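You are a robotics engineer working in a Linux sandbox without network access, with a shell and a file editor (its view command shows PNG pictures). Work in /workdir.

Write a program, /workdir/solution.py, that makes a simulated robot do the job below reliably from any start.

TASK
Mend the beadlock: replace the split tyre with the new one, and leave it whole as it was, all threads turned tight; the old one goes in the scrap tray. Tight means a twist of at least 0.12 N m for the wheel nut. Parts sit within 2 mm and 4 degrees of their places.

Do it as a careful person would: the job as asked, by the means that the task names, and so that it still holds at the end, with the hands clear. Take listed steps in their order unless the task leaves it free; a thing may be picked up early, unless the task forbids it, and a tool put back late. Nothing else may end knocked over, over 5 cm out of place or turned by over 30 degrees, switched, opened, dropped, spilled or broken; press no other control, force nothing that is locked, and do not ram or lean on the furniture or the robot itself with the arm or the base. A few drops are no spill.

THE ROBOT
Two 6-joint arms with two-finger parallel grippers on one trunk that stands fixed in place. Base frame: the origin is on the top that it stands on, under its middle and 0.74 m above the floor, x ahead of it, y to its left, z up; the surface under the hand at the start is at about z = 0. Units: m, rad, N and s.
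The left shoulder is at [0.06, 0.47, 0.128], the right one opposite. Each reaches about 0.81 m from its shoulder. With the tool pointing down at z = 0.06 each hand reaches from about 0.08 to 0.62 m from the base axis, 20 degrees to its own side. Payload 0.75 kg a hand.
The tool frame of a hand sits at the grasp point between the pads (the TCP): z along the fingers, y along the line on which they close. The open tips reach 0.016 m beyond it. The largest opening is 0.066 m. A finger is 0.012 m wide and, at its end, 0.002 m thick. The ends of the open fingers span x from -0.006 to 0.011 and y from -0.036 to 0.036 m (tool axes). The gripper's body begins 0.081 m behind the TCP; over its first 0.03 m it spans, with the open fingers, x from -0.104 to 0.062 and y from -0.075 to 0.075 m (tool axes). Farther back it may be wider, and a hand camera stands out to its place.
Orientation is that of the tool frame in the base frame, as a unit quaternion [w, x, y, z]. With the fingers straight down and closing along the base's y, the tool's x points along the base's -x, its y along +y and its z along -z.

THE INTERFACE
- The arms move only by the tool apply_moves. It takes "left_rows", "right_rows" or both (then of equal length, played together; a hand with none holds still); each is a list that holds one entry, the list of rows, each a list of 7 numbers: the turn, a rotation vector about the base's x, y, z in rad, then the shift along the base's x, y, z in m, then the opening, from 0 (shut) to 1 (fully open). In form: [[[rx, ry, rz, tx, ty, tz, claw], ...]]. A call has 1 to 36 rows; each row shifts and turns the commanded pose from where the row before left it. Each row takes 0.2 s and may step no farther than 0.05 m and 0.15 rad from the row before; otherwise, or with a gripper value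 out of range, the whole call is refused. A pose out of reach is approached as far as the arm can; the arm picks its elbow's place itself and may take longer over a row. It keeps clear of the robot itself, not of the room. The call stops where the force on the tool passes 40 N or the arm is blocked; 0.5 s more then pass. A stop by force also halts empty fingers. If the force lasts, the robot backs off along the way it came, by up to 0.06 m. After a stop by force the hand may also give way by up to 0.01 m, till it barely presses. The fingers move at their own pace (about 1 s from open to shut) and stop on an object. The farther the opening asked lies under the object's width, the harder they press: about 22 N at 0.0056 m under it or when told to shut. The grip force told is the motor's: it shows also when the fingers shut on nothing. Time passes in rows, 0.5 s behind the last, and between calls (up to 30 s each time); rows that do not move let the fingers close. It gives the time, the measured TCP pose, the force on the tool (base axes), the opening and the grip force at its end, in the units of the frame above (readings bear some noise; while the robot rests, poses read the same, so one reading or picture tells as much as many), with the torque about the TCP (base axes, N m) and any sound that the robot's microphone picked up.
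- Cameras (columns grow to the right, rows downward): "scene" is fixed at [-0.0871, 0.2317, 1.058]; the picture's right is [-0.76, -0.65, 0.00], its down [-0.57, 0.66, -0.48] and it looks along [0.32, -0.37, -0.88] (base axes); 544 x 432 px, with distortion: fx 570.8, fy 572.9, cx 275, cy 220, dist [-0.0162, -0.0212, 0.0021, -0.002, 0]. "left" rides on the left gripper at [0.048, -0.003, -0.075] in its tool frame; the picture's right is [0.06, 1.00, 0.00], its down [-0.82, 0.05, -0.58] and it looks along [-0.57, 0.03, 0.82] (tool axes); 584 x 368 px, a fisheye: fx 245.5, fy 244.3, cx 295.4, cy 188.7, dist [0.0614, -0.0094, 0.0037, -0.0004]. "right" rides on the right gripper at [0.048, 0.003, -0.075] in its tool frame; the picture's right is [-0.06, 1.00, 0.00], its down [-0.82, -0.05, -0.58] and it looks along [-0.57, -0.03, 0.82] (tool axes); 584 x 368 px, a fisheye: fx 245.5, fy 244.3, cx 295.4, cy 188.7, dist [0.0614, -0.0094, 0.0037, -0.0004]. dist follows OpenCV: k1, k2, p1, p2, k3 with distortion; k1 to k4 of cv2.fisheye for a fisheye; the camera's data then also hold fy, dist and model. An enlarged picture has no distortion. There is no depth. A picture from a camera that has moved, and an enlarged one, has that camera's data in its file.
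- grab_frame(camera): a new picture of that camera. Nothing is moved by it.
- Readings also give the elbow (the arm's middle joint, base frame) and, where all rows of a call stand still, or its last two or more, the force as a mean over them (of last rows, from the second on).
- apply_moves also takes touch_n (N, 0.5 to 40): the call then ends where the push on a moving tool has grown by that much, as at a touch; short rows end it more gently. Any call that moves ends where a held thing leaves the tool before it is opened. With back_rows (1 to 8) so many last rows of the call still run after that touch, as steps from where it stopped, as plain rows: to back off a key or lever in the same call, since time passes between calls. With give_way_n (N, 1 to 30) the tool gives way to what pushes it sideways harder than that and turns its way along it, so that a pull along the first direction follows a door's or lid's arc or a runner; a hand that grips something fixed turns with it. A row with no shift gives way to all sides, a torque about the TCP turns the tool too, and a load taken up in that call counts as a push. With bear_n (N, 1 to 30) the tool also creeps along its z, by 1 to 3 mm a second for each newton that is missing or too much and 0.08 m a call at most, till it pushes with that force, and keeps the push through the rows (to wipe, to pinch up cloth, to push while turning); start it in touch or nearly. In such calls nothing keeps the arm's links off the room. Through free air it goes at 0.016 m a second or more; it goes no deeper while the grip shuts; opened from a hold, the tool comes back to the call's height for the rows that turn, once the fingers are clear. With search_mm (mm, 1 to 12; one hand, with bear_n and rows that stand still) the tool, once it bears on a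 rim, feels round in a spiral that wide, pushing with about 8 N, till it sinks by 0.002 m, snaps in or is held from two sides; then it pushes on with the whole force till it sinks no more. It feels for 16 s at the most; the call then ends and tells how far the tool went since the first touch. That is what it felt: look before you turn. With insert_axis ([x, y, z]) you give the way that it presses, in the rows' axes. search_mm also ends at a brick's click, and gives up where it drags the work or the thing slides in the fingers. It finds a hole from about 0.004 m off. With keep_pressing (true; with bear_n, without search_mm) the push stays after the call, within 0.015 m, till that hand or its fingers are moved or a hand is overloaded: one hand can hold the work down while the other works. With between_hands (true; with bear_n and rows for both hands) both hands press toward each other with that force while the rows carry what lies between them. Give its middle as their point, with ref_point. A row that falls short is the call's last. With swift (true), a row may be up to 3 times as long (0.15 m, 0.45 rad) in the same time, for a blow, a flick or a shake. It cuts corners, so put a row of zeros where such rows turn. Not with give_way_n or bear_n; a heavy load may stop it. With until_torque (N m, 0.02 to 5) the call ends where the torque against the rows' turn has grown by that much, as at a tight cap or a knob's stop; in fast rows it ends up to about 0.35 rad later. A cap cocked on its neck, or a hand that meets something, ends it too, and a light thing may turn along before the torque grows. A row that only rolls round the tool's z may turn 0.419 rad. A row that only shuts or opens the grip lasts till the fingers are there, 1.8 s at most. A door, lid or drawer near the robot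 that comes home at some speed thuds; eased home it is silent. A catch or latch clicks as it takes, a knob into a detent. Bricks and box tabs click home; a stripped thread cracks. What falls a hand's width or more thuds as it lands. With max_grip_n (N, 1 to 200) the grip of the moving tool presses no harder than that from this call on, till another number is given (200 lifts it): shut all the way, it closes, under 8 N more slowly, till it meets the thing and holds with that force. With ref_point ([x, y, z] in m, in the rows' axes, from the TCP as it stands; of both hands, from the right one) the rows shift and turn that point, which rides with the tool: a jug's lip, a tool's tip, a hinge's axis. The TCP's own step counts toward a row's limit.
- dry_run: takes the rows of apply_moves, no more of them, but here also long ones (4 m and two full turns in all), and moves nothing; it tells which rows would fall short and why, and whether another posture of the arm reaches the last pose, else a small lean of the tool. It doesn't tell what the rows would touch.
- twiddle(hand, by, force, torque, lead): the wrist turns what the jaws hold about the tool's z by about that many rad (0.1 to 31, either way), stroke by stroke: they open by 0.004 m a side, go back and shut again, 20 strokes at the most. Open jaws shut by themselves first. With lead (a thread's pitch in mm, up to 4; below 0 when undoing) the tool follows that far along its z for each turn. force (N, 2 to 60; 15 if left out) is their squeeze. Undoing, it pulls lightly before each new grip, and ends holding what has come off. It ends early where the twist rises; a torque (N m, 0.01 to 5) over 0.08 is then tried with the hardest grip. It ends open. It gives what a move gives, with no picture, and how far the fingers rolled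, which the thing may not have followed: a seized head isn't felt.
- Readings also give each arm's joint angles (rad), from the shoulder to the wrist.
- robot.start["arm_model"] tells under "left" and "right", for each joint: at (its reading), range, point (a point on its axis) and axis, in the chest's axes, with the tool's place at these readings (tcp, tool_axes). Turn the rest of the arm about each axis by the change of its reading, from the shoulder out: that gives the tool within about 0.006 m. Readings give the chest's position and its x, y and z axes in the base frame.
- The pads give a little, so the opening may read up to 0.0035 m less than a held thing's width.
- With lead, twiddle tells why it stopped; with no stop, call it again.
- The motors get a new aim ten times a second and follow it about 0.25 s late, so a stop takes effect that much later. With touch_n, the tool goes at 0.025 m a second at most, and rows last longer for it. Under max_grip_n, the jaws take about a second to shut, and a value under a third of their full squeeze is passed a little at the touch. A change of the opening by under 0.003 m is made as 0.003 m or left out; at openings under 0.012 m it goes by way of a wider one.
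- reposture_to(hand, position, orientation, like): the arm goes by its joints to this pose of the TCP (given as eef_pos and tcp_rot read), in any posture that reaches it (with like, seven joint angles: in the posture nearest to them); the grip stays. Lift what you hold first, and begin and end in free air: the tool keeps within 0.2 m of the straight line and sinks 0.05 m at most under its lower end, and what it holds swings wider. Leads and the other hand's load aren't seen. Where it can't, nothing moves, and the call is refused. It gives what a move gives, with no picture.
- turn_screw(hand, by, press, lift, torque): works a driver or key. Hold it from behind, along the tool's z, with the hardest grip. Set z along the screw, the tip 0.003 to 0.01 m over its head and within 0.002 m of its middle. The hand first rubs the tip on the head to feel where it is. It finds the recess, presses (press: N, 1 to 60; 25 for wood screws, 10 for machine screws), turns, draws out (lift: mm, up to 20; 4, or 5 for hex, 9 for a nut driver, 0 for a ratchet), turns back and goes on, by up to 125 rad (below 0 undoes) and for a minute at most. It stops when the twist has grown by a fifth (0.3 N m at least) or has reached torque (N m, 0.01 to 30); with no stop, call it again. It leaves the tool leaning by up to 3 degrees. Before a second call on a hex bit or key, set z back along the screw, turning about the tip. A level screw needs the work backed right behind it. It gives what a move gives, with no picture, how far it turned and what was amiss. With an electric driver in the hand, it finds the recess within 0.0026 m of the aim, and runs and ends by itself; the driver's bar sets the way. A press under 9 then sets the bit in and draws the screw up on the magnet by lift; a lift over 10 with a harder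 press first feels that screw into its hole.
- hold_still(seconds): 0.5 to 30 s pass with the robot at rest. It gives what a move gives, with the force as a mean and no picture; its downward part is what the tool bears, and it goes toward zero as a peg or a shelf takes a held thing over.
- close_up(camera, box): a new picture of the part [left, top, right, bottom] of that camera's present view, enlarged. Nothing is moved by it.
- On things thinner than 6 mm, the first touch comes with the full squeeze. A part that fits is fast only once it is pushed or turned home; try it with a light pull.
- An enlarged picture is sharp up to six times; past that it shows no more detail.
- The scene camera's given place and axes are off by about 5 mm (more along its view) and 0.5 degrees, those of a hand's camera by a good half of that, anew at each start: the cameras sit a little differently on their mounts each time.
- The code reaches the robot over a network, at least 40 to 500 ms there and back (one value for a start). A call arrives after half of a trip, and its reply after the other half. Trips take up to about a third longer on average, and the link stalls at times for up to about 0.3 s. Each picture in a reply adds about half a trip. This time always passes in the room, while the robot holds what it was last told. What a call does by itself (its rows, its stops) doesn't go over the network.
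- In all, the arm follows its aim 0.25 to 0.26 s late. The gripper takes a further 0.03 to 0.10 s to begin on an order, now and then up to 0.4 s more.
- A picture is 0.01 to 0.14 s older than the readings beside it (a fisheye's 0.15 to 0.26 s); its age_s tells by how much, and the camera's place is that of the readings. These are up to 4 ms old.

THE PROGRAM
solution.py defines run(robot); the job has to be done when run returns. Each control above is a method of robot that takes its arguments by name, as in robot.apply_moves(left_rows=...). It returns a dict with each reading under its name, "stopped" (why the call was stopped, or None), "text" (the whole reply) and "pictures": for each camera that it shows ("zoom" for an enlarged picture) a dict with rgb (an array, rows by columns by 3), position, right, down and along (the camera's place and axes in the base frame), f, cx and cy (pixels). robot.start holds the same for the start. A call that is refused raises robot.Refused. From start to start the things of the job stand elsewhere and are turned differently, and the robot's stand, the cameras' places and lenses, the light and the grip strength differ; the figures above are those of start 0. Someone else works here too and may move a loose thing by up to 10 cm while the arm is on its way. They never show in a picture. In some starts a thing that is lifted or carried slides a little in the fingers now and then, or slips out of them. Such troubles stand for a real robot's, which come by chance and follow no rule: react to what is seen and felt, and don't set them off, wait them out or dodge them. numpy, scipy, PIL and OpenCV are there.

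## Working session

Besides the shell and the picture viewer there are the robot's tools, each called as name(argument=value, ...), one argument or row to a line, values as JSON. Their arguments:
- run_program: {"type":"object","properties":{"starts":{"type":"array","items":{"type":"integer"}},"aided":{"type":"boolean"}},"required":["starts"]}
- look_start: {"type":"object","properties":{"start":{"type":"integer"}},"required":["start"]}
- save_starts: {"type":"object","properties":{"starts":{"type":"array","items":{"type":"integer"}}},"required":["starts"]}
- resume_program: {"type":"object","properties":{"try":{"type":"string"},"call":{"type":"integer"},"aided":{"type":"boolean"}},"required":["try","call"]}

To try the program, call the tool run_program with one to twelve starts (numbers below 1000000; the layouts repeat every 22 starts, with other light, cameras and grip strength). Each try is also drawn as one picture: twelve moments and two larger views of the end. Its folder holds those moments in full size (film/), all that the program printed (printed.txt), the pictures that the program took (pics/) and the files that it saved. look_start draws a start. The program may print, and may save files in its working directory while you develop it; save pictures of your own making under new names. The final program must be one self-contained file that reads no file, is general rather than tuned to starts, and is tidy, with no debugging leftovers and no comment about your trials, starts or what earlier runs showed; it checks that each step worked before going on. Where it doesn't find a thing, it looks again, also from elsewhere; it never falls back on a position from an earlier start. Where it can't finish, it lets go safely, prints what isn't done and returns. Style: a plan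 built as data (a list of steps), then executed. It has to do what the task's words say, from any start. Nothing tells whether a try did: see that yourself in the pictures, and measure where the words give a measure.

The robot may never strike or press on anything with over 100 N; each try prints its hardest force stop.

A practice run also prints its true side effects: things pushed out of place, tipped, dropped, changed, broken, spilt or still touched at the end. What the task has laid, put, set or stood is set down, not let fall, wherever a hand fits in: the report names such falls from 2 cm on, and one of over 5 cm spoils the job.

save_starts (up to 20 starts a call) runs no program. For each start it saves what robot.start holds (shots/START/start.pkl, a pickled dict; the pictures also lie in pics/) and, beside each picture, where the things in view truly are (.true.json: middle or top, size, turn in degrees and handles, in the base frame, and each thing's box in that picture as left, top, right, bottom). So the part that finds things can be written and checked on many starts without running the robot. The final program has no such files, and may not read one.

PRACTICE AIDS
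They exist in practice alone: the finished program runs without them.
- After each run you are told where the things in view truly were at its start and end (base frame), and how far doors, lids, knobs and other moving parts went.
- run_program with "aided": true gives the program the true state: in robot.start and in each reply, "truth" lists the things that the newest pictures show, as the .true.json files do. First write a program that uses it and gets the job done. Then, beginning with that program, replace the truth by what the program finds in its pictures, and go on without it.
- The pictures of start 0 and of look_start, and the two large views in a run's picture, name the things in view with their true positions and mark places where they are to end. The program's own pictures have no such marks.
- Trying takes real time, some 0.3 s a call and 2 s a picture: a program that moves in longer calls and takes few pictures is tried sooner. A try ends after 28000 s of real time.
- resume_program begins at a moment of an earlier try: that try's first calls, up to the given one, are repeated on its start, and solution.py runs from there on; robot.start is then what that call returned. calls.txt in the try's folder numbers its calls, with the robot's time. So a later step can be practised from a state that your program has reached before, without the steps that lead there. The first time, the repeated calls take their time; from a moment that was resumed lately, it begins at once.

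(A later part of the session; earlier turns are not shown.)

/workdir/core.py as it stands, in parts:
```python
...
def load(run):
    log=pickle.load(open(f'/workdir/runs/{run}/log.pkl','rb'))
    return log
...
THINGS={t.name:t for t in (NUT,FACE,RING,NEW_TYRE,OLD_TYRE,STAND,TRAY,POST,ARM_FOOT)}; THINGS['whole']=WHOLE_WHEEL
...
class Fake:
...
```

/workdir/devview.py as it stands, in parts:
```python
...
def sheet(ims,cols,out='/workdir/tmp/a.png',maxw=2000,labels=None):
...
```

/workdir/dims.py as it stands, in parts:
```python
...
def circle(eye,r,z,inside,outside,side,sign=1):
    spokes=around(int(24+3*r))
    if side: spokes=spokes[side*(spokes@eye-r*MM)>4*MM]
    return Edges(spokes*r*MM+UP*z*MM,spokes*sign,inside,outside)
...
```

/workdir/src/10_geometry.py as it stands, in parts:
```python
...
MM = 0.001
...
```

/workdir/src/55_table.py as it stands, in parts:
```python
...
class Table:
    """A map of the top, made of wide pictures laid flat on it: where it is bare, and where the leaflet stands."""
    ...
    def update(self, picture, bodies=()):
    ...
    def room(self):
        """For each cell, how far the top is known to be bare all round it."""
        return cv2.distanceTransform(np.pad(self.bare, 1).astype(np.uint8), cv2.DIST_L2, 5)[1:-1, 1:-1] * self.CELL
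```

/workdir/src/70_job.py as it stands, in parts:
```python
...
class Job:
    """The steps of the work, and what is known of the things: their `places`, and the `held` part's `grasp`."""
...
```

```bash
cd /workdir && cat > mapview.py <<'E'
# python3 mapview.py "step" RUN...
from devview import *
import sys
def job_at(run,title):
    log=load(run); st=[kw for nm,kw,r in log if nm=='note' and kw['tag']=='step' and title in kw['title']][0]['state']
    start=log[0][2]; o=[kw for nm,kw,r in log if nm=='note' and kw['tag']=='origin']
    job=Job(Fake(o[0]['start'] if o else start)); job.__dict__.update(st['job']); job.places={THINGS[n]:p for n,p in st['places'].items()}; job.held=THINGS.get(st['held'])
    job.table.__dict__.update(st['table']); job.arm.__dict__.update(st['arm']); job.eye.__dict__.update(st['eye']); return job
def px(p): return tuple(((np.array(p[:2])-Table.CELLS[0,0,:2])/Table.CELL).round().astype(int).tolist())
def mapim(job):
    im=np.zeros((*job.table.bare.shape,3),np.uint8); im[job.table.bare]=(150,120,70); room=job.table.room(); im[room>42*MM]=(90,170,70)
    for r,x in enumerate(job.table.leaflet_foot):
        if np.isfinite(x): im[r,int((x+0.02)/0.002)]=(255,0,255)
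    for t,p in job.places.items(): cv2.circle(im,px(p[:3,3]),int(t.radius/Table.CELL),(255,255,255),1)
    return im
if __name__=='__main__':
    sheet([cv2.resize(mapim(job_at(r,sys.argv[1]))[::-1],None,fx=1.2,fy=1.2) for r in sys.argv[2:]],6,labels=[r.split('start')[1] for r in sys.argv[2:]])
E
python3 mapview.py "nut aside" 022_start1 022_start4 022_start12 022_start14 022_start18 022_start20; grep -v turn runs/022_start12/out.txt | sed -n '/set the face/,/turn the nut/p' | cut -c1-170
```

```text
== set the face aside call 117 t 288
  120 wheel face n105 1.00 at [244.6 -203.3 73.3] d[-0.1 0.1 0.3] tilt 0.1 hand [0.6 2.8 70.9] w35.4 | fix 0.86 rel [-0.1 0.1 73.3] | true [247. -200. 73.] y-90.0 t0
  125 wheel face n 76 0.98 at [244.6 -203.4 73.3] d[-0. -0. -0.] tilt 0.1 hand [1.8 0.4 20.3] w35.4 | fix 0.90 rel [-0.1 0.1 73.3] | true [247. -200. 73.] y-90.0 t0
  128 wheel face n 78 0.98 at [244.7 -203.4 73.3] d[0.1 0. -0.] tilt 0.1 hand [3.2 0.7 21.9] w35.4 | fix 0.89 rel [-0.1 0.1 73.3] | true [247. -200. 73.] y-90.0 t0
  131 wheel face n 75 0.73 at [243.5 -205.3 122.9] d[-0.1 0.2 0.2] tilt 0.1 hand [3.3 0.2 21.9] w18.6 | fix 0.87 rel [-1.3 -1.9 122.9] | true [246. -202. 122.] y-90.0 t0
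  134 wheel face n 90 0.98 at [248.1 -319.2 53.6] d[0.1 0. -0.] tilt 0.5 hand [3.2 0.2 21.9] w18.6 | true [252. -316. 54.] y-89.0 t1
  140 wheel face n131 0.99 at [251.6 -318.2 -0.2] d[1.6 1.8 -0.2] tilt 0.2 hand [-2.4 2.7 74.5] w35.7 | true [256. -315. 0.] y-89.0 t0
== set the bead ring aside call 140 t 326
  143 bead ring n 99 1.00 at [244.9 -203.4 65.2] d[0.1 0.1 0.2] tilt 0.2 hand [0.8 1.5 82.8] w65.5 | fix 0.86 rel [0.1 0.1 65.2] | true [247. -200. 65.] y-90.0 t0
  145 bead ring n 88 0.95 at [244.8 -203.4 65.3] d[-0. -0. 0.1] tilt 0.3 hand [4. 0. 17.] w65.5 | fix 0.88 rel [0.1 0. 65.3] | true [247. -200. 65.] y-90.0 t0
  148 bead ring n124 0.97 at [244.1 -203.3 126.] d[-0.4 0.2 -0.] tilt 0.4 hand [3.9 0.2 16.7] w50.5 | fix 0.89 rel [-0.7 0.1 126.] | true [246. -200. 126.] y-90.0 t0
  151 bead ring n127 0.99 at [155.7 -298.9 58.4] d[-0. 0. 0.] tilt 0.3 hand [3.9 0.2 16.7] w50.5 | true [159. -296. 58.] y-90.0 t1
  157 bead ring n138 0.97 at [160.9 -298.5 -0.2] d[0.9 1.5 -0.2] tilt 0.3 hand [-0.9 1.9 75.2] w65.5 | true [164. -296. 0.] y-90.0 t0
== put the split tyre in the scrap tray call 157 t 355
  160 split tyre n 44 0.92 at [244.9 -203.4 38.8] d[0.2 0.1 -0.2] tilt 0.1 hand [-1.2 0.7 109.7] w65.5 | fix 0.86 rel [0.2 0.1 38.8] | true [247. -200. 39.] y-90.0 t0
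  165 split tyre n 35 0.96 at [244.8 -203.7 38.4] d[-0.1 -0.3 -0.4] tilt 0.1 hand [1.6 0.7 27.] w65.5 | fix 0.88 rel [0.1 -0.2 38.4] | true [247. -200. 39.] y-90.0 t0
  169 split tyre n 33 0.92 at [244.8 -203.4 39.] d[-0. 0.3 0.6] tilt 0.1 hand [3.2 -0.1 27.8] w65.5 | fix 0.88 rel [0.1 0.1 39.] | true [247. -200. 39.] y-90.0 t0
  172 split tyre n 78 0.74 at [243.5 -204.2 114.1] d[0.2 0.3 -0.6] tilt 0.5 hand [3.1 0.3 28.3] w56.0 | fix 0.88 rel [-1.2 -0.8 114.1] | true [245. -201. 115.] y-90.0 t0
  174 scrap tray n 99 0.94 at [165.3 -3.1 0.3] d[-2. 0.3 0.3] tilt 0.7 hand [3.1 1.8 147.6] w56.0 | true [166. 0. 0.] y-95.0 t0
  176 split tyre n 83 0.85 at [162.2 -3.7 75.8] d[0. 0. 0.] tilt 0.5 hand [3. 0.3 28.3] w56.0 | true [162. -1. 76.] y-90.0 t0
  182 split tyre n 86 0.79 at [165.1 -3. 3.3] d[-0.1 0.1 -0.7] tilt 0.8 hand [-1.4 1.1 69.8] w66.1 | true [165. 0. 4.] y-90.0 t0
== put on the new tyre call 182 t 398
  185 new tyre n143 1.00 at [227.4 -119.3 0.2] d[6.4 10. 0.2] tilt 0.1 hand [1.4 9.9 76.9] w66.1 | true [229. -116. 0.] y167.0 t0
  190 new tyre n143 1.00 at [227.2 -119.2 0.3] d[-0.2 0. 0.] tilt 0.1 hand [3.1 -0.7 28.4] w66.1 | true [229. -116. 0.] y167.0 t0
  193 new tyre n143 1.00 at [227.4 -120.8 47.1] d[0.1 -0.1 0.] tilt 0.4 hand [3.1 0. 28.4] w55.7 | true [229. -117. 47.] y167.0 t0
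  195 new tyre n143 1.00 at [244.6 -203.9 111.5] d[0. -0. -0.] tilt 0.5 hand [3. -0. 28.4] w55.7 | fix 0.92 rel [-0.1 -0.5 111.5] | true [247. -201. 111.] y-148.0 t1
  200 new tyre n137 0.96 at [245.1 -203.9 75.] d[-0. -0. -0.] tilt 0.0 hand [3. -0. 28.4] w55.7 | fix 0.92 rel [0.3 -0.4 75.] | true [247. -200. 75.] y-148.0 t0
  202 new tyre n136 0.95 at [244.6 -202.9 67.9] d[0. 0. -0.] tilt 0.3 hand [3. -0. 28.4] w55.7 | fix 0.91 rel [-0.1 0.5 67.9] | true [247. -199. 67.] y-147.0 t0
  207 new tyre n118 1.00 at [245.4 -203.1 39.4] d[0.6 0.4 0.4] tilt 0.1 hand [0.2 -1.3 106.6] w65.8 | fix 0.89 rel [0.6 0.4 39.4] | true [248. -200. 39.] y-148.0 t0
== put on the bead ring call 207 t 442
  210 bead ring n136 0.96 at [161.1 -298.5 -0.3] d[0.2 -0. -0.1] tilt 0.2 hand [-0.1 1.2 75.] w65.8 | true [164. -296. 0.] y-90.0 t0
  215 bead ring n134 0.94 at [160.8 -298.3 0.1] d[-0.3 0.2 0.4] tilt 0.3 hand [6. -4.7 19.6] w65.8 | true [164. -296. 0.] y-90.0 t0
  219 bead ring n135 0.95 at [160.8 -298.3 0.2] d[-0. 0. 0.1] tilt 0.3 hand [3.1 0.9 17.4] w65.8 | true [164. -296. 0.] y-90.0 t0
  222 bead ring n127 0.99 at [159.3 -301. 58.6] d[0. 0.3 -0.1] tilt 0.2 hand [3.1 0.3 17.5] w50.8 | true [163. -298. 59.] y-90.0 t0
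  224 bead ring n125 0.97 at [243. -207.9 114.] d[-0. -0. 0.] tilt 0.8 hand [3.2 0.3 17.5] w50.8 | fix 0.94 rel [-1.7 -4.4 114.] | true [246. -204. 114.] y-74.0 t1
  229 bead ring n 96 0.77 at [245.5 -203.1 73.4] d[-0. -0. 0.] tilt 0.4 hand [3.2 0.2 17.5] w50.8 | fix 0.94 rel [0.7 0.3 73.4] | true [248. -200. 73.] y-75.0 t0
  233 bead ring n102 0.80 at [245.6 -202.4 74.3] d[-0. -0. 0.] tilt 0.4 hand [3.2 0.2 17.4] w50.8 | fix 0.93 rel [0.8 1. 74.3] | true [248. -199. 74.] y-76.0 t0
  237 bead ring n 93 0.75 at [244.6 -203.5 73.6] d[0. 0. 0.] tilt 0.3 hand [3.2 0.2 17.4] w50.8 | fix 0.94 rel [-0.1 -0.1 73.6] | true [247. -200. 73.] y-75.0 t0
  239 bead ring n 85 0.99 at [245.5 -203.2 67.8] d[0. -0. -0.1] tilt 0.5 hand [3.2 0.2 17.5] w50.8 | fix 0.94 rel [0.8 0.2 67.8] | true [248. -200. 68.] y-75.0 t0
  244 bead ring n 99 1.00 at [245.2 -203.3 65.3] d[0.5 0.2 0.3] tilt 0.3 hand [-0.2 -0.1 80.1] w65.8 | fix 0.89 rel [0.5 0.2 65.3] | true [248. -200. 65.] y-75.0 t0
== put on the face call 244 t 502
  247 wheel face n128 0.97 at [251.7 -317.7 -0.2] d[0.1 0.5 -0.] tilt 0.2 hand [0. 1.1 74.2] w35.7 | true [256. -315. 0.] y-89.0 t0
  252 wheel face n 95 0.84 at [251.7 -317.6 -0.1] d[-0.1 0.1 0.1] tilt 0.2 hand [1.8 -0.2 22.1] w35.7 | true [256. -315. 0.] y-89.0 t0
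  256 wheel face n100 0.88 at [251.7 -317.7 -0.3] d[0.1 -0.1 -0.2] tilt 0.2 hand [3. 2. 20.8] w35.7 | true [256. -315. 0.] y-89.0 t0
  258 wheel face n 98 0.87 at [251.7 -317.5 -0.2] d[-0. 0.2 0.] tilt 0.2 hand [2.3 0.2 22.] w35.7 | true [256. -315. 0.] y-89.0 t0
  261 wheel face n 85 0.96 at [249.1 -319.4 53.1] d[0. -0.3 0.] tilt 0.2 hand [2.3 0. 22.] w18.6 | true [253. -316. 53.] y-89.0 t0
  263 wheel face n 59 0.59 at [244.6 -204.8 113.5] d[-0.2 -0.1 -0.3] tilt 0.9 hand [2.4 0.1 22.3] w18.6 | fix 0.88 rel [-0.1 -1.3 113.5] | true [247. -201. 114.] y31.0 t1
  268 wheel face n 66 0.66 at [245.9 -203.7 101.8] d[0.1 0.1 0.3] tilt 0.8 hand [2.4 0.1 22.] w18.6 | fix 0.88 rel [1.1 -0.2 101.8] | true [248. -200. 102.] y30.0 t1
  272 wheel face n 68 0.68 at [244.9 -203.8 101.9] d[-0. -0. 0.] tilt 0.8 hand [2.4 0.1 22.] w18.6 | fix 0.89 rel [0.1 -0.4 101.9] | true [247. -200. 102.] y30.0 t1
  274 wheel face n 68 0.70 at [245.4 -202.5 96.5] d[0. 0. -0.] tilt 0.8 hand [2.4 0.1 22.] w18.6 | fix 0.88 rel [0.6 1. 96.5] | true [248. -199. 96.] y30.0 t1
  279 wheel face n102 0.98 at [244.5 -203. 73.3] d[-0.3 0.5 0.3] tilt 0.1 hand [-0.8 2.6 72.8] w35.7 | fix 0.90 rel [-0.3 0.5 73.3] | true [247. -200. 73.] y32.0 t0
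== put on the nut call 279 t 565
  282 wheel nut n 68 0.95 at [111.3 -198.5 0.9] d[0.1 0.2 0.2] tilt 0.3 hand [1.3 -2.5 74.1] w43.5 | true [114. -196. 1.] y-76.0 t0
  287 wheel nut n 0 0.00 at [111.3 -198.5 0.9] d[0. 0. 0.] tilt 0.3 hand [0.6 0.7 16.2] w43.5 | true [53. -195. 1.] y-76.0 t0
put on the nut: the wheel nut isn't between the fingers
  292 wheel nut n 0 0.00 at [111.3 -198.5 0.9] d[0. 0. 0.] tilt 0.0 hand [1.2 2.7 72.7] w43.5 | true [53. -195. 1.] y-76.0 t0
  296 wheel nut n 67 0.94 at [50.9 -196.3 1.] d[0.9 0.7 1.] tilt 0.3 hand [0.5 -4.6 76.4] w43.5 | true [53. -195. 1.] y-76.0 t0
  301 wheel nut n 66 0.92 at [50.9 -196.8 1.] d[-0. -0.5 -0.1] tilt 0.4 hand [1.2 1.8 16.4] w43.5 | true [53. -195. 1.] y-76.0 t0
  305 wheel nut n 67 0.93 at [50.5 -196.7 0.9] d[-0.4 0.1 -0.] tilt 0.5 hand [1.7 0.5 17.1] w43.5 | true [53. -195. 1.] y-76.0 t0
  307 wheel nut n 66 0.92 at [50.7 -196.6 1.1] d[0.2 0.1 0.1] tilt 0.5 hand [0.8 0.6 17.6] w43.5 | true [53. -195. 1.] y-76.0 t0
  310 wheel nut n 51 0.89 at [49.3 -200.1 57.] d[-0.1 0.2 0.1] tilt 1.3 hand [0.9 0.2 17.6] w26.7 | true [52. -199. 56.] y-76.0 t1
  312 wheel nut n 51 0.92 at [244.5 -205. 114.5] d[0.1 -0. -0.1] tilt 0.8 hand [0.8 0.2 17.7] w26.7 | fix 0.90 rel [-0.2 -1.6 114.5] | true [247. -202. 114.] y-76.0 t1
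  317 wheel nut n 52 0.91 at [244.5 -203.3 102.3] d[0. 0. 0.] tilt 0.3 hand [0.7 0.2 17.7] w26.7 | fix 0.90 rel [-0.3 0.1 102.3] | true [247. -200. 102.] y-76.0 t0
  319 wheel nut n 56 0.96 at [244.4 -203.3 95.3] d[0.1 -0. -0.] tilt 0.4 hand [0.6 0.2 17.7] w26.7 | fix 0.89 rel [-0.4 0.1 95.3] | true [247. -200. 95.] y-76.0 t0
  324 wheel nut n 70 0.98 at [244.6 -203.4 95.2] d[-0.2 0.1 0.5] tilt 0.1 hand [-0.2 0.3 50.6] w43.5 | fix 0.89 rel [-0.2 0.1 95.2] | true [247. -200. 95.] y-76.0 t0
  328 wheel nut n 69 0.97 at [244.9 -203.5 95.2] d[0.3 -0.1 -0.] tilt 0.1 hand [3.1 -0.1 47.9] w43.5 | fix 0.85 rel [0.1 -0. 95.2] | true [247. -200. 95.] y-76.0 t0
  330 wheel nut n 70 0.98 at [245.1 -203.5 95.2] d[0.2 0. 0.] tilt 0.3 hand [-0.7 1.5 19.9] w43.5 | fix 0.86 rel [0.3 -0. 95.2] | true [247. -200. 95.] y-76.0 t0
  342 wheel nut n 69 0.97 at [245. -203.5 94.2] d[-0.1 -0. -1.] tilt 0.5 hand [3.1 -1. 18.4] w43.5 | fix 0.89 rel [0.2 -0. 94.2] | true [247. -200. 94.] y-14.0 t0
  354 wheel nut n 70 0.98 at [245. -203.5 93.2] d[0.1 -0. -1.] tilt 0.6 hand [2. -1.2 19.6] w44.4 | fix 0.88 rel [0.3 -0.1 93.2] | true [247. -200. 93.] y50.0 t0
  366 wheel nut n 70 0.99 at [244.9 -203.4 92.1] d[-0.1 0.1 -1.] tilt 0.7 hand [2.9 -0.4 19.7] w43.8 | fix 0.88 rel [0.2 -0. 92.1] | true [247. -200. 92.] y113.0 t0
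  378 wheel nut n 70 0.98 at [245. -203.5 91.1] d[0.1 -0. -1.] tilt 0.7 hand [2.3 -1.6 19.5] w43.5 | fix 0.89 rel [0.3 -0. 91.1] | true [247. -200. 91.] y177.0 t0
  390 wheel nut n 70 0.99 at [245. -203.5 90.1] d[0. -0. -1.1] tilt 0.8 hand [2.5 -1.2 19.5] w43.8 | fix 0.87 rel [0.3 -0. 90.1] | true [247. -200. 90.] y-119.0 t0
  402 wheel nut n 71 1.00 at [245. -203.5 89.1] d[-0. 0. -1.] tilt 0.9 hand [3.1 -1.5 20.4] w43.5 | fix 0.89 rel [0.2 -0. 89.1] | true [247. -200. 89.] y-56.0 t0
  414 wheel nut n 69 0.97 at [245.2 -203.5 88.1] d[0.2 -0. -1.] tilt 0.9 hand [2.8 -1.4 16.4] w44.4 | fix 0.83 rel [0.4 -0.1 88.1] | true [247. -200. 88.] y5.0 t0
  431 wheel nut n 70 0.99 at [244.9 -203.4 87.6] d[-0.2 0.1 -0.5] tilt 1.0 hand [3.9 -0.8 16.] w43.5 | fix 0.85 rel [0.1 -0. 87.6] | true [247. -200. 87.] y-115.0 t0
  441 wheel nut n 68 0.97 at [245.2 -203.5 87.5] d[0.3 -0. -0.1] tilt 1.0 hand [2.1 -2.9 58.4] w44.4 | fix 0.82 rel [0.5 -0. 87.5] | true [247. -200. 87.] y-136.0 t0
== withdraw call 441 t 891
The beadlock is mended.
cpu 15 s
```

View /workdir/tmp/a.png

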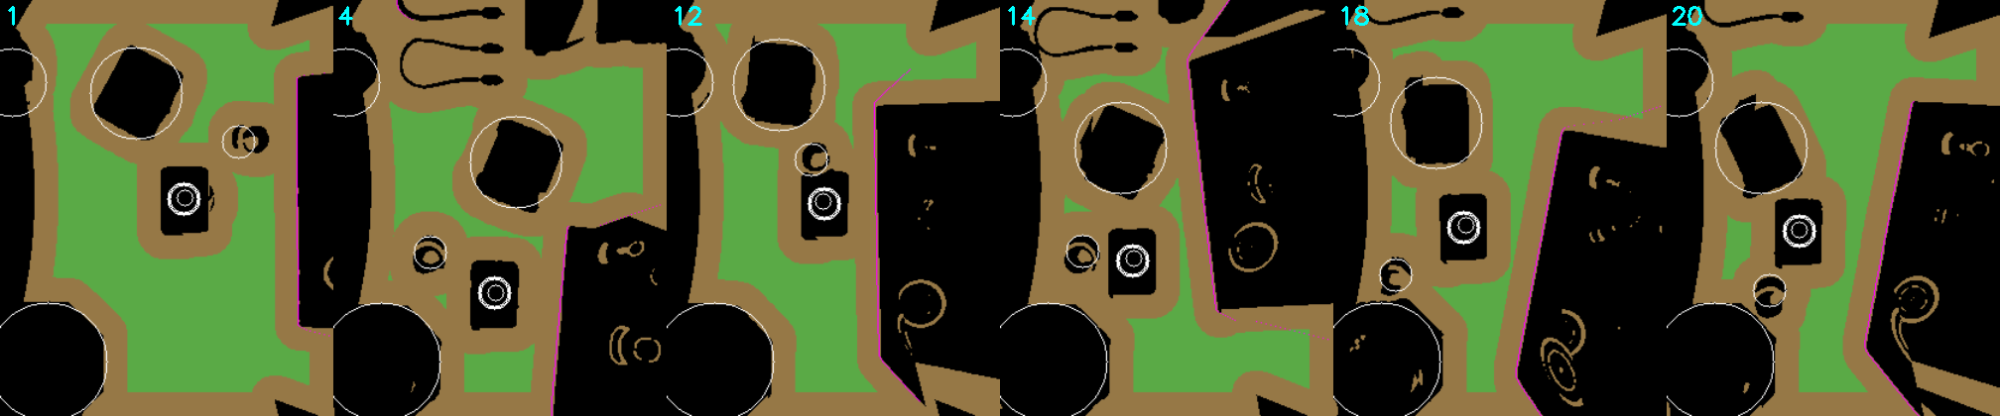

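```bash
cd /workdir; ls; ls src; wc -l src/*; cat build.sh
```

```text
__pycache__
an1.py
an2.py
an3.py
an4.py
ba0.py
ba1.py
ba2.py
build.sh
core.py
dev_log.py
dev_resume.py
devview.py
dims.py
dims2.py
exp.py
exp_b.py
exp_c.py
exp_d.py
exp_e.py
exp_f.py
exp_g.py
exp_head.py
fing.py
lay.py
lib0.py
mapview.py
mont.py
notes.py
pics
refit.py
runs
shots
show.py
solution.py
src
src_old
start0
t1.py
t2.py
t3.py
tmp
10_geometry.py
20_arm.py
25_hand.py
30_camera.py
40_edges.py
50_things.py
55_table.py
60_eye.py
70_job.py
  117 src/10_geometry.py
  151 src/20_arm.py
   34 src/25_hand.py
   74 src/30_camera.py
  114 src/40_edges.py
  138 src/50_things.py
   57 src/55_table.py
   81 src/60_eye.py
  442 src/70_job.py
 1208 total
#!/bin/bash
# dev build: all sources + optional extras + recorder
cat src/[0-8]*.py > solution.py; echo >> solution.py; cat "$@" dev_log.py >> solution.py; python3 -m py_compile solution.py && echo built
```

```bash
cd /workdir; cat src/00* src/10_geometry.py src/20_arm.py src/25_hand.py 2>/dev/null
```

```text
from itertools import chain

import cv2
import numpy as np
from scipy.ndimage import minimum_filter1d
from scipy.optimize import least_squares
from scipy.spatial.transform import Rotation

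MM = 0.001
DEG = np.pi / 180
UP = np.array([0.0, 0.0, 1.0])


# ---------------------------------------------------------------- geometry

def frame(position=(0, 0, 0), turn=(0, 0, 0)):
    """A 4x4 pose from a position and a rotation vector or matrix."""
    pose = np.eye(4)
    turn = np.asarray(turn, float)
    pose[:3, :3] = turn if turn.ndim == 2 else cv2.Rodrigues(turn)[0]
    pose[:3, 3] = position
    return pose


def inverse(pose):
    return frame(-pose[:3, :3].T @ pose[:3, 3], pose[:3, :3].T)


def apply(pose, points):
    return np.asarray(points, float) @ pose[:3, :3].T + pose[:3, 3]


def shifted(pose, shift):
    return frame(pose[:3, 3] + shift, pose[:3, :3])


def offset(start, end):
    """Shift and rotation vector, in world axes, that take one pose to another."""
    turn = Rotation.from_matrix(end[:3, :3] @ start[:3, :3].T).as_rotvec()
    return np.r_[end[:3, 3] - start[:3, 3], turn]


def moved(pose, step):
    """The inverse of offset: the pose after that shift and turn."""
    return frame(pose[:3, 3] + step[:3], frame(turn=step[3:])[:3, :3] @ pose[:3, :3])


def hand_down(position, yaw):
    """Tool pose with the fingers straight down; at yaw 0 they close along y."""
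    return frame(position, (0, 0, yaw)) @ frame(turn=np.diag([-1.0, 1.0, -1.0]))


def yaw_of(tool):
    return np.arctan2(-tool[0, 1], tool[1, 1])


def turn_of(pose):
    return np.arctan2(pose[1, 0], pose[0, 0])


def lean(pose):
    """Angle between the pose's z axis and the vertical, either way up."""
    return np.arccos(min(1.0, abs(pose[2, 2])))


def wrap(angle, period=2 * np.pi):
    return (angle + period / 2) % period - period / 2


def norm(vector):
    return np.linalg.norm(vector, axis=-1)


def ramp(value, zero, one):
    return np.clip((value - zero) / (one - zero), 0, 1)


class Chain:
    """The right arm's kinematics, over its six real joints."""
    JOINTS = [0, 1, 3, 4, 5, 6]

    def __init__(self, start):
        model = start["arm_model"]["right"]
        chest = np.array(start["chest position"])
        self.home = np.array(model["at"])[self.JOINTS]
        self.limits = np.array(model["range"])[self.JOINTS]
        self.points = np.array(model["point"])[self.JOINTS] + chest
        self.axes = np.array(model["axis"])[self.JOINTS]
        self.axes /= norm(self.axes)[:, None]
        tool_axes = Rotation.from_matrix(np.array(model["tool_axes"]).T).as_matrix()
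        self.tool = frame(np.array(model["tcp"]) + chest, tool_axes)

    def forward(self, q):
        """Tool pose and Jacobian."""
        pose, axes, points = np.eye(4), [], []
        for axis, point, angle in zip(self.axes, self.points, q - self.home):
            axes.append(pose[:3, :3] @ axis)
            points.append(apply(pose, point))
            turn = cv2.Rodrigues(axis * angle)[0]
            pose = pose @ frame(point - turn @ point, turn)
        pose = pose @ self.tool
        axes = np.array(axes)
        return pose, np.vstack([np.cross(axes, pose[:3, 3] - np.array(points)).T, axes.T])

    def pose(self, q):
        return self.forward(q)[0]

    def solve(self, target, q):
        """Joint angles near q that reach the target."""
        for _ in range(40):
            pose, jacobian = self.forward(q)
            error = offset(pose, target)
            if np.abs(error).max() < 1e-6:
                break
            step = np.linalg.solve(jacobian.T @ jacobian + 1e-6 * np.eye(6), jacobian.T @ error)
            q = q + step * min(1.0, 0.3 / np.abs(step).max())
        return q


# ---------------------------------------------------------------- the arm

OPEN_WIDTH = 66 * MM
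TIPS = np.array([0, 0, 16 * MM])


class Arm:
    """Moves the right hand to true poses.

    Each joint rests anywhere within a friction band round its aim. The band's middle and half
    width are learned while moving; a joint is aimed at the band's edge while it has to move and
    at the middle to rest. `zero` holds the joints' errors as found with the hand camera.
    """
    STIFFNESS = np.array([80.0, 80.0, 80.0, 10.0, 10.0, 10.0])
    HALF_BAND = np.array([2.5, 15, 10, 4, 5, 3]) * 1e-3
    SCATTER = np.array([1.0, 1.5, 1.5, 2, 2.5, 3]) * 1e-3

    def __init__(self, robot):
        self.robot = robot
        self.chain = Chain(robot.start)
        self.zero = np.zeros(6)
        self.claw = min(1.0, robot.start["right_gripper_width"] / OPEN_WIDTH)
        self.band = np.stack([np.zeros(6), self.HALF_BAND], axis=1)
        self.doubt = np.array([np.diag([(0.6 * h + 3e-3) ** 2, (0.3 * h) ** 2]) for h in self.HALF_BAND])
        self.read(robot.start)
        self.aim = self.q.copy()

    def read(self, reply):
        """Take in a reply; the tool's pose refines the coarser joint readings."""
        self.reply = reply
        self.width = reply["right_gripper_width"]
        w, x, y, z = reply["right_tcp_rot"]
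        told = frame(reply["right_eef_pos"], Rotation.from_quat([x, y, z, w]).as_matrix())
        q = np.array(reply["right_joint angles"])[Chain.JOINTS]
        pose, jacobian = self.chain.forward(q)
        weight = np.array([12, 12, 12, 1, 1, 1.0])
        self.q = q + np.linalg.lstsq(np.vstack([jacobian * weight[:, None], np.eye(6)]),
                                     np.r_[offset(pose, told) * weight, np.zeros(6)], rcond=None)[0]

    @property
    def pose(self):
        return self.chain.pose(self.q + self.zero)

    def joints_for(self, target, near=None):
        return self.chain.solve(target, (self.q if near is None else near) + self.zero) - self.zero

    def lost_aim(self):
        """The robot has set its aim anew: take the joints to rest in their bands' middles."""
        self.aim = self.q + self.band[:, 0]
        self.doubt[:, 0, 0] += (0.6 * self.HALF_BAND + 2e-3) ** 2

    def play(self, aims, claw=None, **options):
        """Send joint aims as rows; returns why the robot stopped, if it did."""
        self.claw = self.claw if claw is None else float(np.clip(claw, 0, 1))
        rows, pose = [], self.chain.pose(self.aim)
        for aim in aims:
            following = self.chain.pose(aim)
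            step = offset(pose, following)
            parts = int(max(norm(step[:3]) / 0.049, norm(step[3:]) / 0.148)) + 1
            rows += [[float(v) for v in np.r_[step[3:], step[:3]] / parts] + [self.claw]] * parts
            pose = following
        for first in range(0, len(rows), 36):
            self.read(self.robot.apply_moves(right_rows=[rows[first:first + 36]], **options))
            if self.reply["stopped"]:
                self.lost_aim()
                return self.reply["stopped"]
        self.aim = aims[-1].copy()
        return None

    def line(self, targets, speed):
        """Joint angles, one set a row, along straight lines through the targets.

        The last joint goes the way round that stays within its range.
        """
        path = [self.q]
        for target in targets:
            q = path[-1]
            pose = self.chain.pose(q + self.zero)
            turn = pose[:3, :3].T @ target[:3, :3]
            roll = np.arctan2(turn[1, 0] - turn[0, 1], turn[0, 0] + turn[1, 1])
            step = offset(pose, target @ frame(turn=(0, 0, -roll)))
            ends = q[5], np.clip(wrap(self.joints_for(moved(pose, step), q)[5] + roll), -3.0, 3.0)
            count = int(max(norm(step[:3]) / (0.2 * speed), norm(step[3:]) / 0.12, np.ptp(ends) / 0.13)) + 1
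            for share in np.linspace(0, 1, count + 1)[1:]:
                q = self.joints_for(moved(pose, step * share), q)
                path.append(np.r_[q[:5], np.interp(share, (0, 1), ends)])

    def follow(self, path, learn=True, claw=None):
        """Lead the joints along the path against their friction, then let them rest."""
        middle, half = self.band.T
        steps = np.diff(path, axis=0)
        ahead = path[np.minimum(np.arange(len(steps)) + 4, len(steps))] - path[:-1]
        sense = np.zeros_like(steps)
        for k in range(len(steps)):
            before = sense[k - 1] if k else np.zeros(6)
            travel = ahead[k] if k else np.where(np.abs(ahead[0]) > 4e-4, ahead[0], 0)
            sense[k] = np.where(np.abs(travel) > 4e-4, np.sign(travel), before)
        aims = [path[0] + middle + 0.8 * half * sense[0]]
        aims += list(path[1:] + middle + half * sense)
        aims += [aims[-1]] * 2 + [path[-1] + middle]
        stopped = self.play(aims, claw)
        if learn and not stopped:
            self.learn(path, sense[-1])
        return stopped

    def learn(self, path, sense):
        """A Kalman step on each joint's band from how far it fell short."""
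        travel = np.abs(np.diff(path, axis=0)).sum(axis=0).max()
        for j in np.flatnonzero(sense):
            self.doubt[j] += np.diag([1.0, 0.3]) * ((0.02 * travel) ** 2 + 0.5e-3 ** 2)
            edge = np.array([1.0, sense[j]])
            short = path[-1, j] - self.q[j]
            if short * sense[j] > 0 and abs(self.q[j] - path[0, j]) < 0.3 * abs(path[-1, j] - path[0, j]):
                short += sense[j] * (0.08 * self.band[j, 1] + 0.5e-3)
            gain = self.doubt[j] @ edge / (edge @ self.doubt[j] @ edge + self.SCATTER[j] ** 2)
            self.band[j] += gain * short
            self.band[j, 1] = np.clip(self.band[j, 1], 0.3 * self.HALF_BAND[j], 2.2 * self.HALF_BAND[j])
            self.doubt[j] -= np.outer(gain, edge @ self.doubt[j])

    def move(self, *targets, speed=0.15, learn=True, claw=None):
        return self.follow(self.line(targets, speed), learn, claw)

    def settle(self, target, within=0.4 * MM, tries=5):
        """Small moves till the fingertips are that near their place; returns the miss."""
        for attempt in range(tries + 1):
            error = offset(self.pose, target)
            miss = apply(target, TIPS) - apply(self.pose, TIPS)
            askew = norm(error[3:5]) > 0.6 * DEG or abs(error[5]) > 1.2 * DEG
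            if attempt == tries or (norm(miss * (1, 1, 0.6)) < within and not askew):
                break
            if askew:
                goal = self.joints_for(target)
            else:
                jacobian = self.chain.forward(self.q + self.zero)[1]
                goal = self.q + np.r_[np.linalg.solve(jacobian[:3, :3], miss), 0, 0, 0]
            if self.follow(np.array([self.q, goal])):
                break
        return norm(miss)

    def roll(self, turn, rise=0.0):
        """Turn the last joint, clockwise from above, while the other joints only give a slight rise."""
        step = np.linalg.solve(self.chain.forward(self.q)[1], np.r_[UP * rise, 0, 0, 0])
        step[5] = turn
        return self.play(self.aim + np.outer(np.linspace(0, 1, int(abs(turn) / 0.145) + 2)[1:], step))

    def grip(self, width):
        self.play([self.aim], width / OPEN_WIDTH)
        return self.width


# ---------------------------------------------------------------- the hand's shape

def half_spaces(rows):
    """Rows (a, b, c, d) that mean a x + b y + c z <= d, in mm, scaled to distances in m."""
    rows = np.array(rows, float)
    return rows / norm(rows[:, :3])[:, None] * (1, 1, 1, MM)


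def finger(width, side):
    """One finger as a wedge in the tool's frame."""
    half = width / 2 / MM
    return half_spaces([(0, -side, 0, -half), (0, side, 0.49, half + 10.4), (1, 0, 0.19, 11.7),
                        (-1, 0, 0.37, 6.9), (0, 0, 1, 16), (0, 0, -1, 81)])


def behind(planes, points, eye, margin):
    """Which points a convex body hides from the eye."""
    here = planes[:, 3] + margin - points @ planes[:, :3].T
    there = planes[:, 3] + margin - planes[:, :3] @ eye
    share = here / (here - there + 1e-12)
    enter = np.where(here < 0, np.where(there > 0, share, 2), 0).max(axis=1)
    leave = np.where((there < 0) & (here >= 0), share, 1).min(axis=1)
    return enter < leave


def clearance(tool, width, obstacles):
    """How far the fingers and the gripper's body stay from a cloud of points."""
    points = apply(inverse(tool), obstacles)
    jaws = np.r_[finger(width, 1)[1:], finger(width, -1)[1:2]]
    body = half_spaces([(1, 0, 0, 64), (-1, 0, 0, 104), (0, 1, 0, 75), (0, -1, 0, 75), (0, 0, 1, -81)])
    camera = half_spaces([(1, 0, 0, 72), (-1, 0, 0, -25), (0, 1, 0, 25), (0, -1, 0, 25), (0, 0, 1, -63)])
    return min((points @ planes[:, :3].T - planes[:, 3]).max(axis=1).min(initial=1.0) for planes in (jaws, body, camera))
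```

```bash
cd /workdir; cat src/30_camera.py src/40_edges.py
```

```text
# ---------------------------------------------------------------- pictures

class Picture:
    """A picture of the hand camera: its lens, the camera's `pose`, and the hand that it was taken with."""

    def __init__(self, data):
        self.rgb = data["rgb"]
        self.focal = np.array([data["f"], data.get("fy", data["f"])])
        self.centre = np.array([data["cx"], data["cy"]])
        self.fisheye = np.array(data["dist"], float) if data.get("model") == "fisheye" else None
        axes = np.array([data["right"], data["down"], data["along"]]).T
        self.pose = frame(data["position"], Rotation.from_matrix(axes).as_matrix())
        self.smooth = cv2.GaussianBlur(self.rgb.astype(np.float32), (0, 0), 0.8)
        self.cast = np.zeros(3)
        self.joints, self.tool, self.width = None, None, OPEN_WIDTH

    def project(self, points):
        """Pixels of world points; points that the lens can't see land far outside."""
        x, y, z = np.moveaxis(apply(inverse(self.pose), points), -1, 0)
        radius = np.hypot(x, y) + 1e-12
        angle = np.arctan2(radius, z)
        if self.fisheye is None:
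            scale = 1 / np.maximum(z, 1e-6)
        else:
            scale = angle * np.polyval([*self.fisheye[::-1], 1], angle ** 2) / radius
        pixels = np.stack([x * scale, y * scale], -1) * self.focal + self.centre
        return np.where((angle < 1.05)[..., None], pixels, -9e3)

    def shows(self, pixels, margin=1):
        height, width = self.rgb.shape[:2]
        return ((pixels >= margin) & (pixels <= (width - 1 - margin, height - 1 - margin))).all(axis=-1)

    def in_sight(self, points, bodies=(), margin=0.7 * MM):
        """Which points lie in the picture, hidden neither by a finger nor by one of the (thing, pose) bodies."""
        seen = self.shows(self.project(points), 4)
        for thing, pose in bodies:
            seen &= ~thing.hides(pose, points, self.pose[:3, 3], 2 * margin)
        if self.tool is not None:
            local, eye = (apply(inverse(self.tool), p) for p in (points, self.pose[:3, 3]))
            for side in (1, -1):
                seen &= ~behind(finger(self.width, side), local, eye, margin)
        return seen

    def sample(self, pixels):
        """Colours at a grid (rows by columns by 2) of pixels."""
        return cv2.remap(self.smooth, pixels.astype(np.float32), None, cv2.INTER_LINEAR,
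                         borderMode=cv2.BORDER_REPLICATE)

    def tones(self, colours):
        """Redness, blueness and lightness, on log scales on which the wooden top is zero."""
        red, green, blue = np.moveaxis(np.log(colours + 4.0), -1, 0)
        tones = np.stack([red - green, blue - green, np.log(colours.mean(axis=-1) + 4.0)], -1)
        return np.moveaxis(tones - self.cast, -1, 0)


MATERIALS = {
    "blue": lambda r, b, l: ramp(b - r, 0.7, 0.95) * ramp(-r, 0.25, 0.4),
    "wood": lambda r, b, l: ramp(abs(b - r), 0.34, 0.2) * ramp(abs(r), 0.25, 0.15) * ramp(l, -1.2, -0.9),
    "red": lambda r, b, l: ramp(r, 0.2, 0.38) * ramp(b, -0.3, -0.12),
    "orange": lambda r, b, l: ramp(r, 0.15, 0.3) * ramp(b, -0.15, -0.4),
    "yellow": lambda r, b, l: ramp(b, -0.15, -0.35) * ramp(r, 0.2, 0.1),
    "white": lambda r, b, l: ramp(b - r, 0.2, 0.3) * ramp(b - r, 0.85, 0.7) * ramp(l, -0.5, -0.1),
    "grey": lambda r, b, l: ramp(b - r, 0.12, 0.24) * ramp(b - r, 0.85, 0.7) * ramp(l, -1.2, -0.9),
    "black": lambda r, b, l: ramp(l, -0.45, -0.75) * ramp(abs(b - r - 0.4), 0.55, 0.4),
    "any": lambda r, b, l: np.ones_like(r),
}


def likeness(materials, tones):
    """How much the tones look like one of the materials, or with '-' in front like none of them."""
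    value = np.max([MATERIALS[name](*tones) for name in materials.lstrip("-").split()], axis=0)
    return 1 - value if materials.startswith("-") else value


# ---------------------------------------------------------------- fitting shapes to edges

class Edges:
    """Points on edges of a body, with their outward directions and the materials on both sides."""

    def __init__(self, points, outward, inside, outside=None, weight=1.0, along=None):
        self.points, self.outward = np.broadcast_arrays(np.array(points, float), outward)
        self.along = np.cross(UP, self.outward) if along is None else np.broadcast_to(along, self.points.shape)
        self.inside, self.outside, self.weight = inside, outside or "-" + inside, weight


def around(count):
    angles = (np.arange(count) + 0.5) * 2 * np.pi / count
    return np.stack([np.cos(angles), np.sin(angles), np.zeros(count)], axis=1)


def outline(eye, corners, spokes, sense=1):
    """Of a profile's (radius, height) corners, the one that the eye sees farthest out (or in) along each spoke."""
    radius, height = np.array(corners, float).T * MM
    slope = (radius[None] - (spokes @ eye)[:, None]) / np.maximum(eye[2] - height, 1e-3)[None]
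    best = (sense * slope).argmax(axis=1)
    return spokes * radius[best, None] + UP * height[best, None]


def rim(eye, corners, inside, outside=None, weight=1.0, sense=1, centre=(0, 0, 0)):
    """The outline of a turned shape or, with sense -1, of a bore."""
    spokes = around(int(14 + 2.4 * corners[0][0]))
    return Edges(outline(eye - centre, corners, spokes, sense) + centre, spokes * sense, inside, outside, weight)


def border(eye, halves, heights, inside, outside):
    """The four sides of a box's outline, without its rounded corners."""
    sides = []
    for axis in (0, 1):
        line = np.outer(np.arange(8 - halves[1 - axis], halves[1 - axis] - 7, 3.0), np.eye(3)[1 - axis]) * MM
        for outward in (np.eye(3)[axis], -np.eye(3)[axis]):
            corner = outline(eye, [(halves[axis] + grow, z) for grow, z in heights], outward[None])
            sides.append(Edges(line + corner, outward, inside, outside))
    return sides


def find_edges(picture, edges, keep, pose, reach):
    """Search across the kept edge points, `reach` pixels either way: the points matched, their pixels and normals."""
    points = apply(pose, edges.points[keep])
    pixels = picture.project(points)
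    along, outward = (picture.project(points + 1e-4 * way[keep] @ pose[:3, :3].T) - pixels
                      for way in (edges.along, edges.outward))
    normals = along[:, ::-1] * (1, -1) / (norm(along)[:, None] + 1e-12)
    normals *= np.sign((outward * normals).sum(axis=1))[:, None]

    gap = 3
    steps = np.arange(-reach - gap, reach + gap + 1.0)
    grid = pixels[:, None] + steps[None, :, None] * normals[:, None]
    colours = picture.sample(grid)
    tones, valid = picture.tones(colours), picture.shows(grid)
    inner, outer = slice(0, -2 * gap), slice(2 * gap, None)
    sides = (likeness(edges.inside, tones) * valid)[:, inner] * (likeness(edges.outside, tones) * valid)[:, outer]
    change = colours[:, outer] - colours[:, inner]
    slope = ((colours[:, gap + 1:1 - gap] - colours[:, gap - 1:-1 - gap]) * change).sum(axis=-1) / (norm(change) + 1e-6)
    peak = np.zeros_like(slope, bool)
    peak[:, 1:-1] = (slope[:, 1:-1] >= slope[:, :-2]) & (slope[:, 1:-1] > slope[:, 2:])
    quality = sides * peak * ramp(slope, 3, 12)
    best = (quality * slope.clip(0) ** 0.5 * np.exp(-0.7 * (steps[gap:-gap] / reach) ** 2)).argmax(axis=1)
    rows = np.flatnonzero(quality[np.arange(len(best)), best] > 0.3)
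    best = best[rows]
    before, top, after = (slope[rows, best + k] for k in (-1, 0, 1))
    place = steps[best + gap] + 0.5 * (before - after) / (before - 2 * top + after - 1e-9)
    return edges.points[keep][rows], pixels[rows] + place[:, None] * normals[rows], normals[rows]


class Fit:
    """A fitted pose, how many edge points agree with it, and their share of those in sight."""

    def __init__(self, pose, count=0, share=0.0):
        self.pose, self.count, self.share = pose, count, share

    def __bool__(self):
        return self.count >= 20 and self.share >= 0.45


def fit_shape(picture, thing, guess, doubt, reach, bodies=(), start=None):
    """Fit a thing's pose to its edges, searching `reach` metres round them at first.

    `doubt` is the guess's spread in shift (mm) and turn (degrees), in the guess's own axes.
    """
    pose = guess if start is None else start
    axes = np.kron(np.eye(2), guess[:3, :3])
    prior = axes @ np.diag(1 / (np.array(doubt) * np.repeat([MM, DEG], 3)) ** 2) @ axes.T
    widest = max(6.0, reach * picture.focal[0] / norm(pose[:3, 3] - picture.pose[:3, 3]))
    for span in np.geomspace(widest, 3, int(np.log(widest / 3) / 0.45) + 2).round().astype(int):
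        eye, found, looked = apply(inverse(pose), picture.pose[:3, 3]), [], 0
        for edges in thing.edges(eye):
            points = apply(pose, edges.points)
            keep = picture.in_sight(points, bodies) & ~thing.hides(pose, points, picture.pose[:3, 3], -0.5 * MM)
            if keep.any() and (edges.weight == 1 or span < 12):
                matches = find_edges(picture, edges, keep, pose, span)
                found.append((*matches, np.full(len(matches[0]), edges.weight)))
                looked += keep.sum() * edges.weight
        if sum(len(group[0]) for group in found) < 10:
            return Fit(pose)
        points, pixels, normals, weights = map(np.concatenate, zip(*found))

        def misses(at):
            return ((picture.project(apply(at, points)) - pixels) * normals).sum(axis=1)

        for width in np.geomspace(span, max(0.8, span / 8), 5):
            miss = misses(pose)
            slopes = np.stack([misses(moved(pose, step)) - miss for step in np.eye(6) * 1e-5], axis=1) / 1e-5
            weighted = slopes.T * weights / (1 + (miss / width) ** 2) ** 2 / max(1.0, 0.3 * span) ** 2
            pose = moved(pose, -np.linalg.solve(weighted @ slopes + prior, weighted @ miss + prior @ offset(guess, pose)))
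    agree = np.abs(misses(pose)) < 1.5
    return Fit(pose, int(agree.sum()), float(weights[agree].sum() / looked))
```

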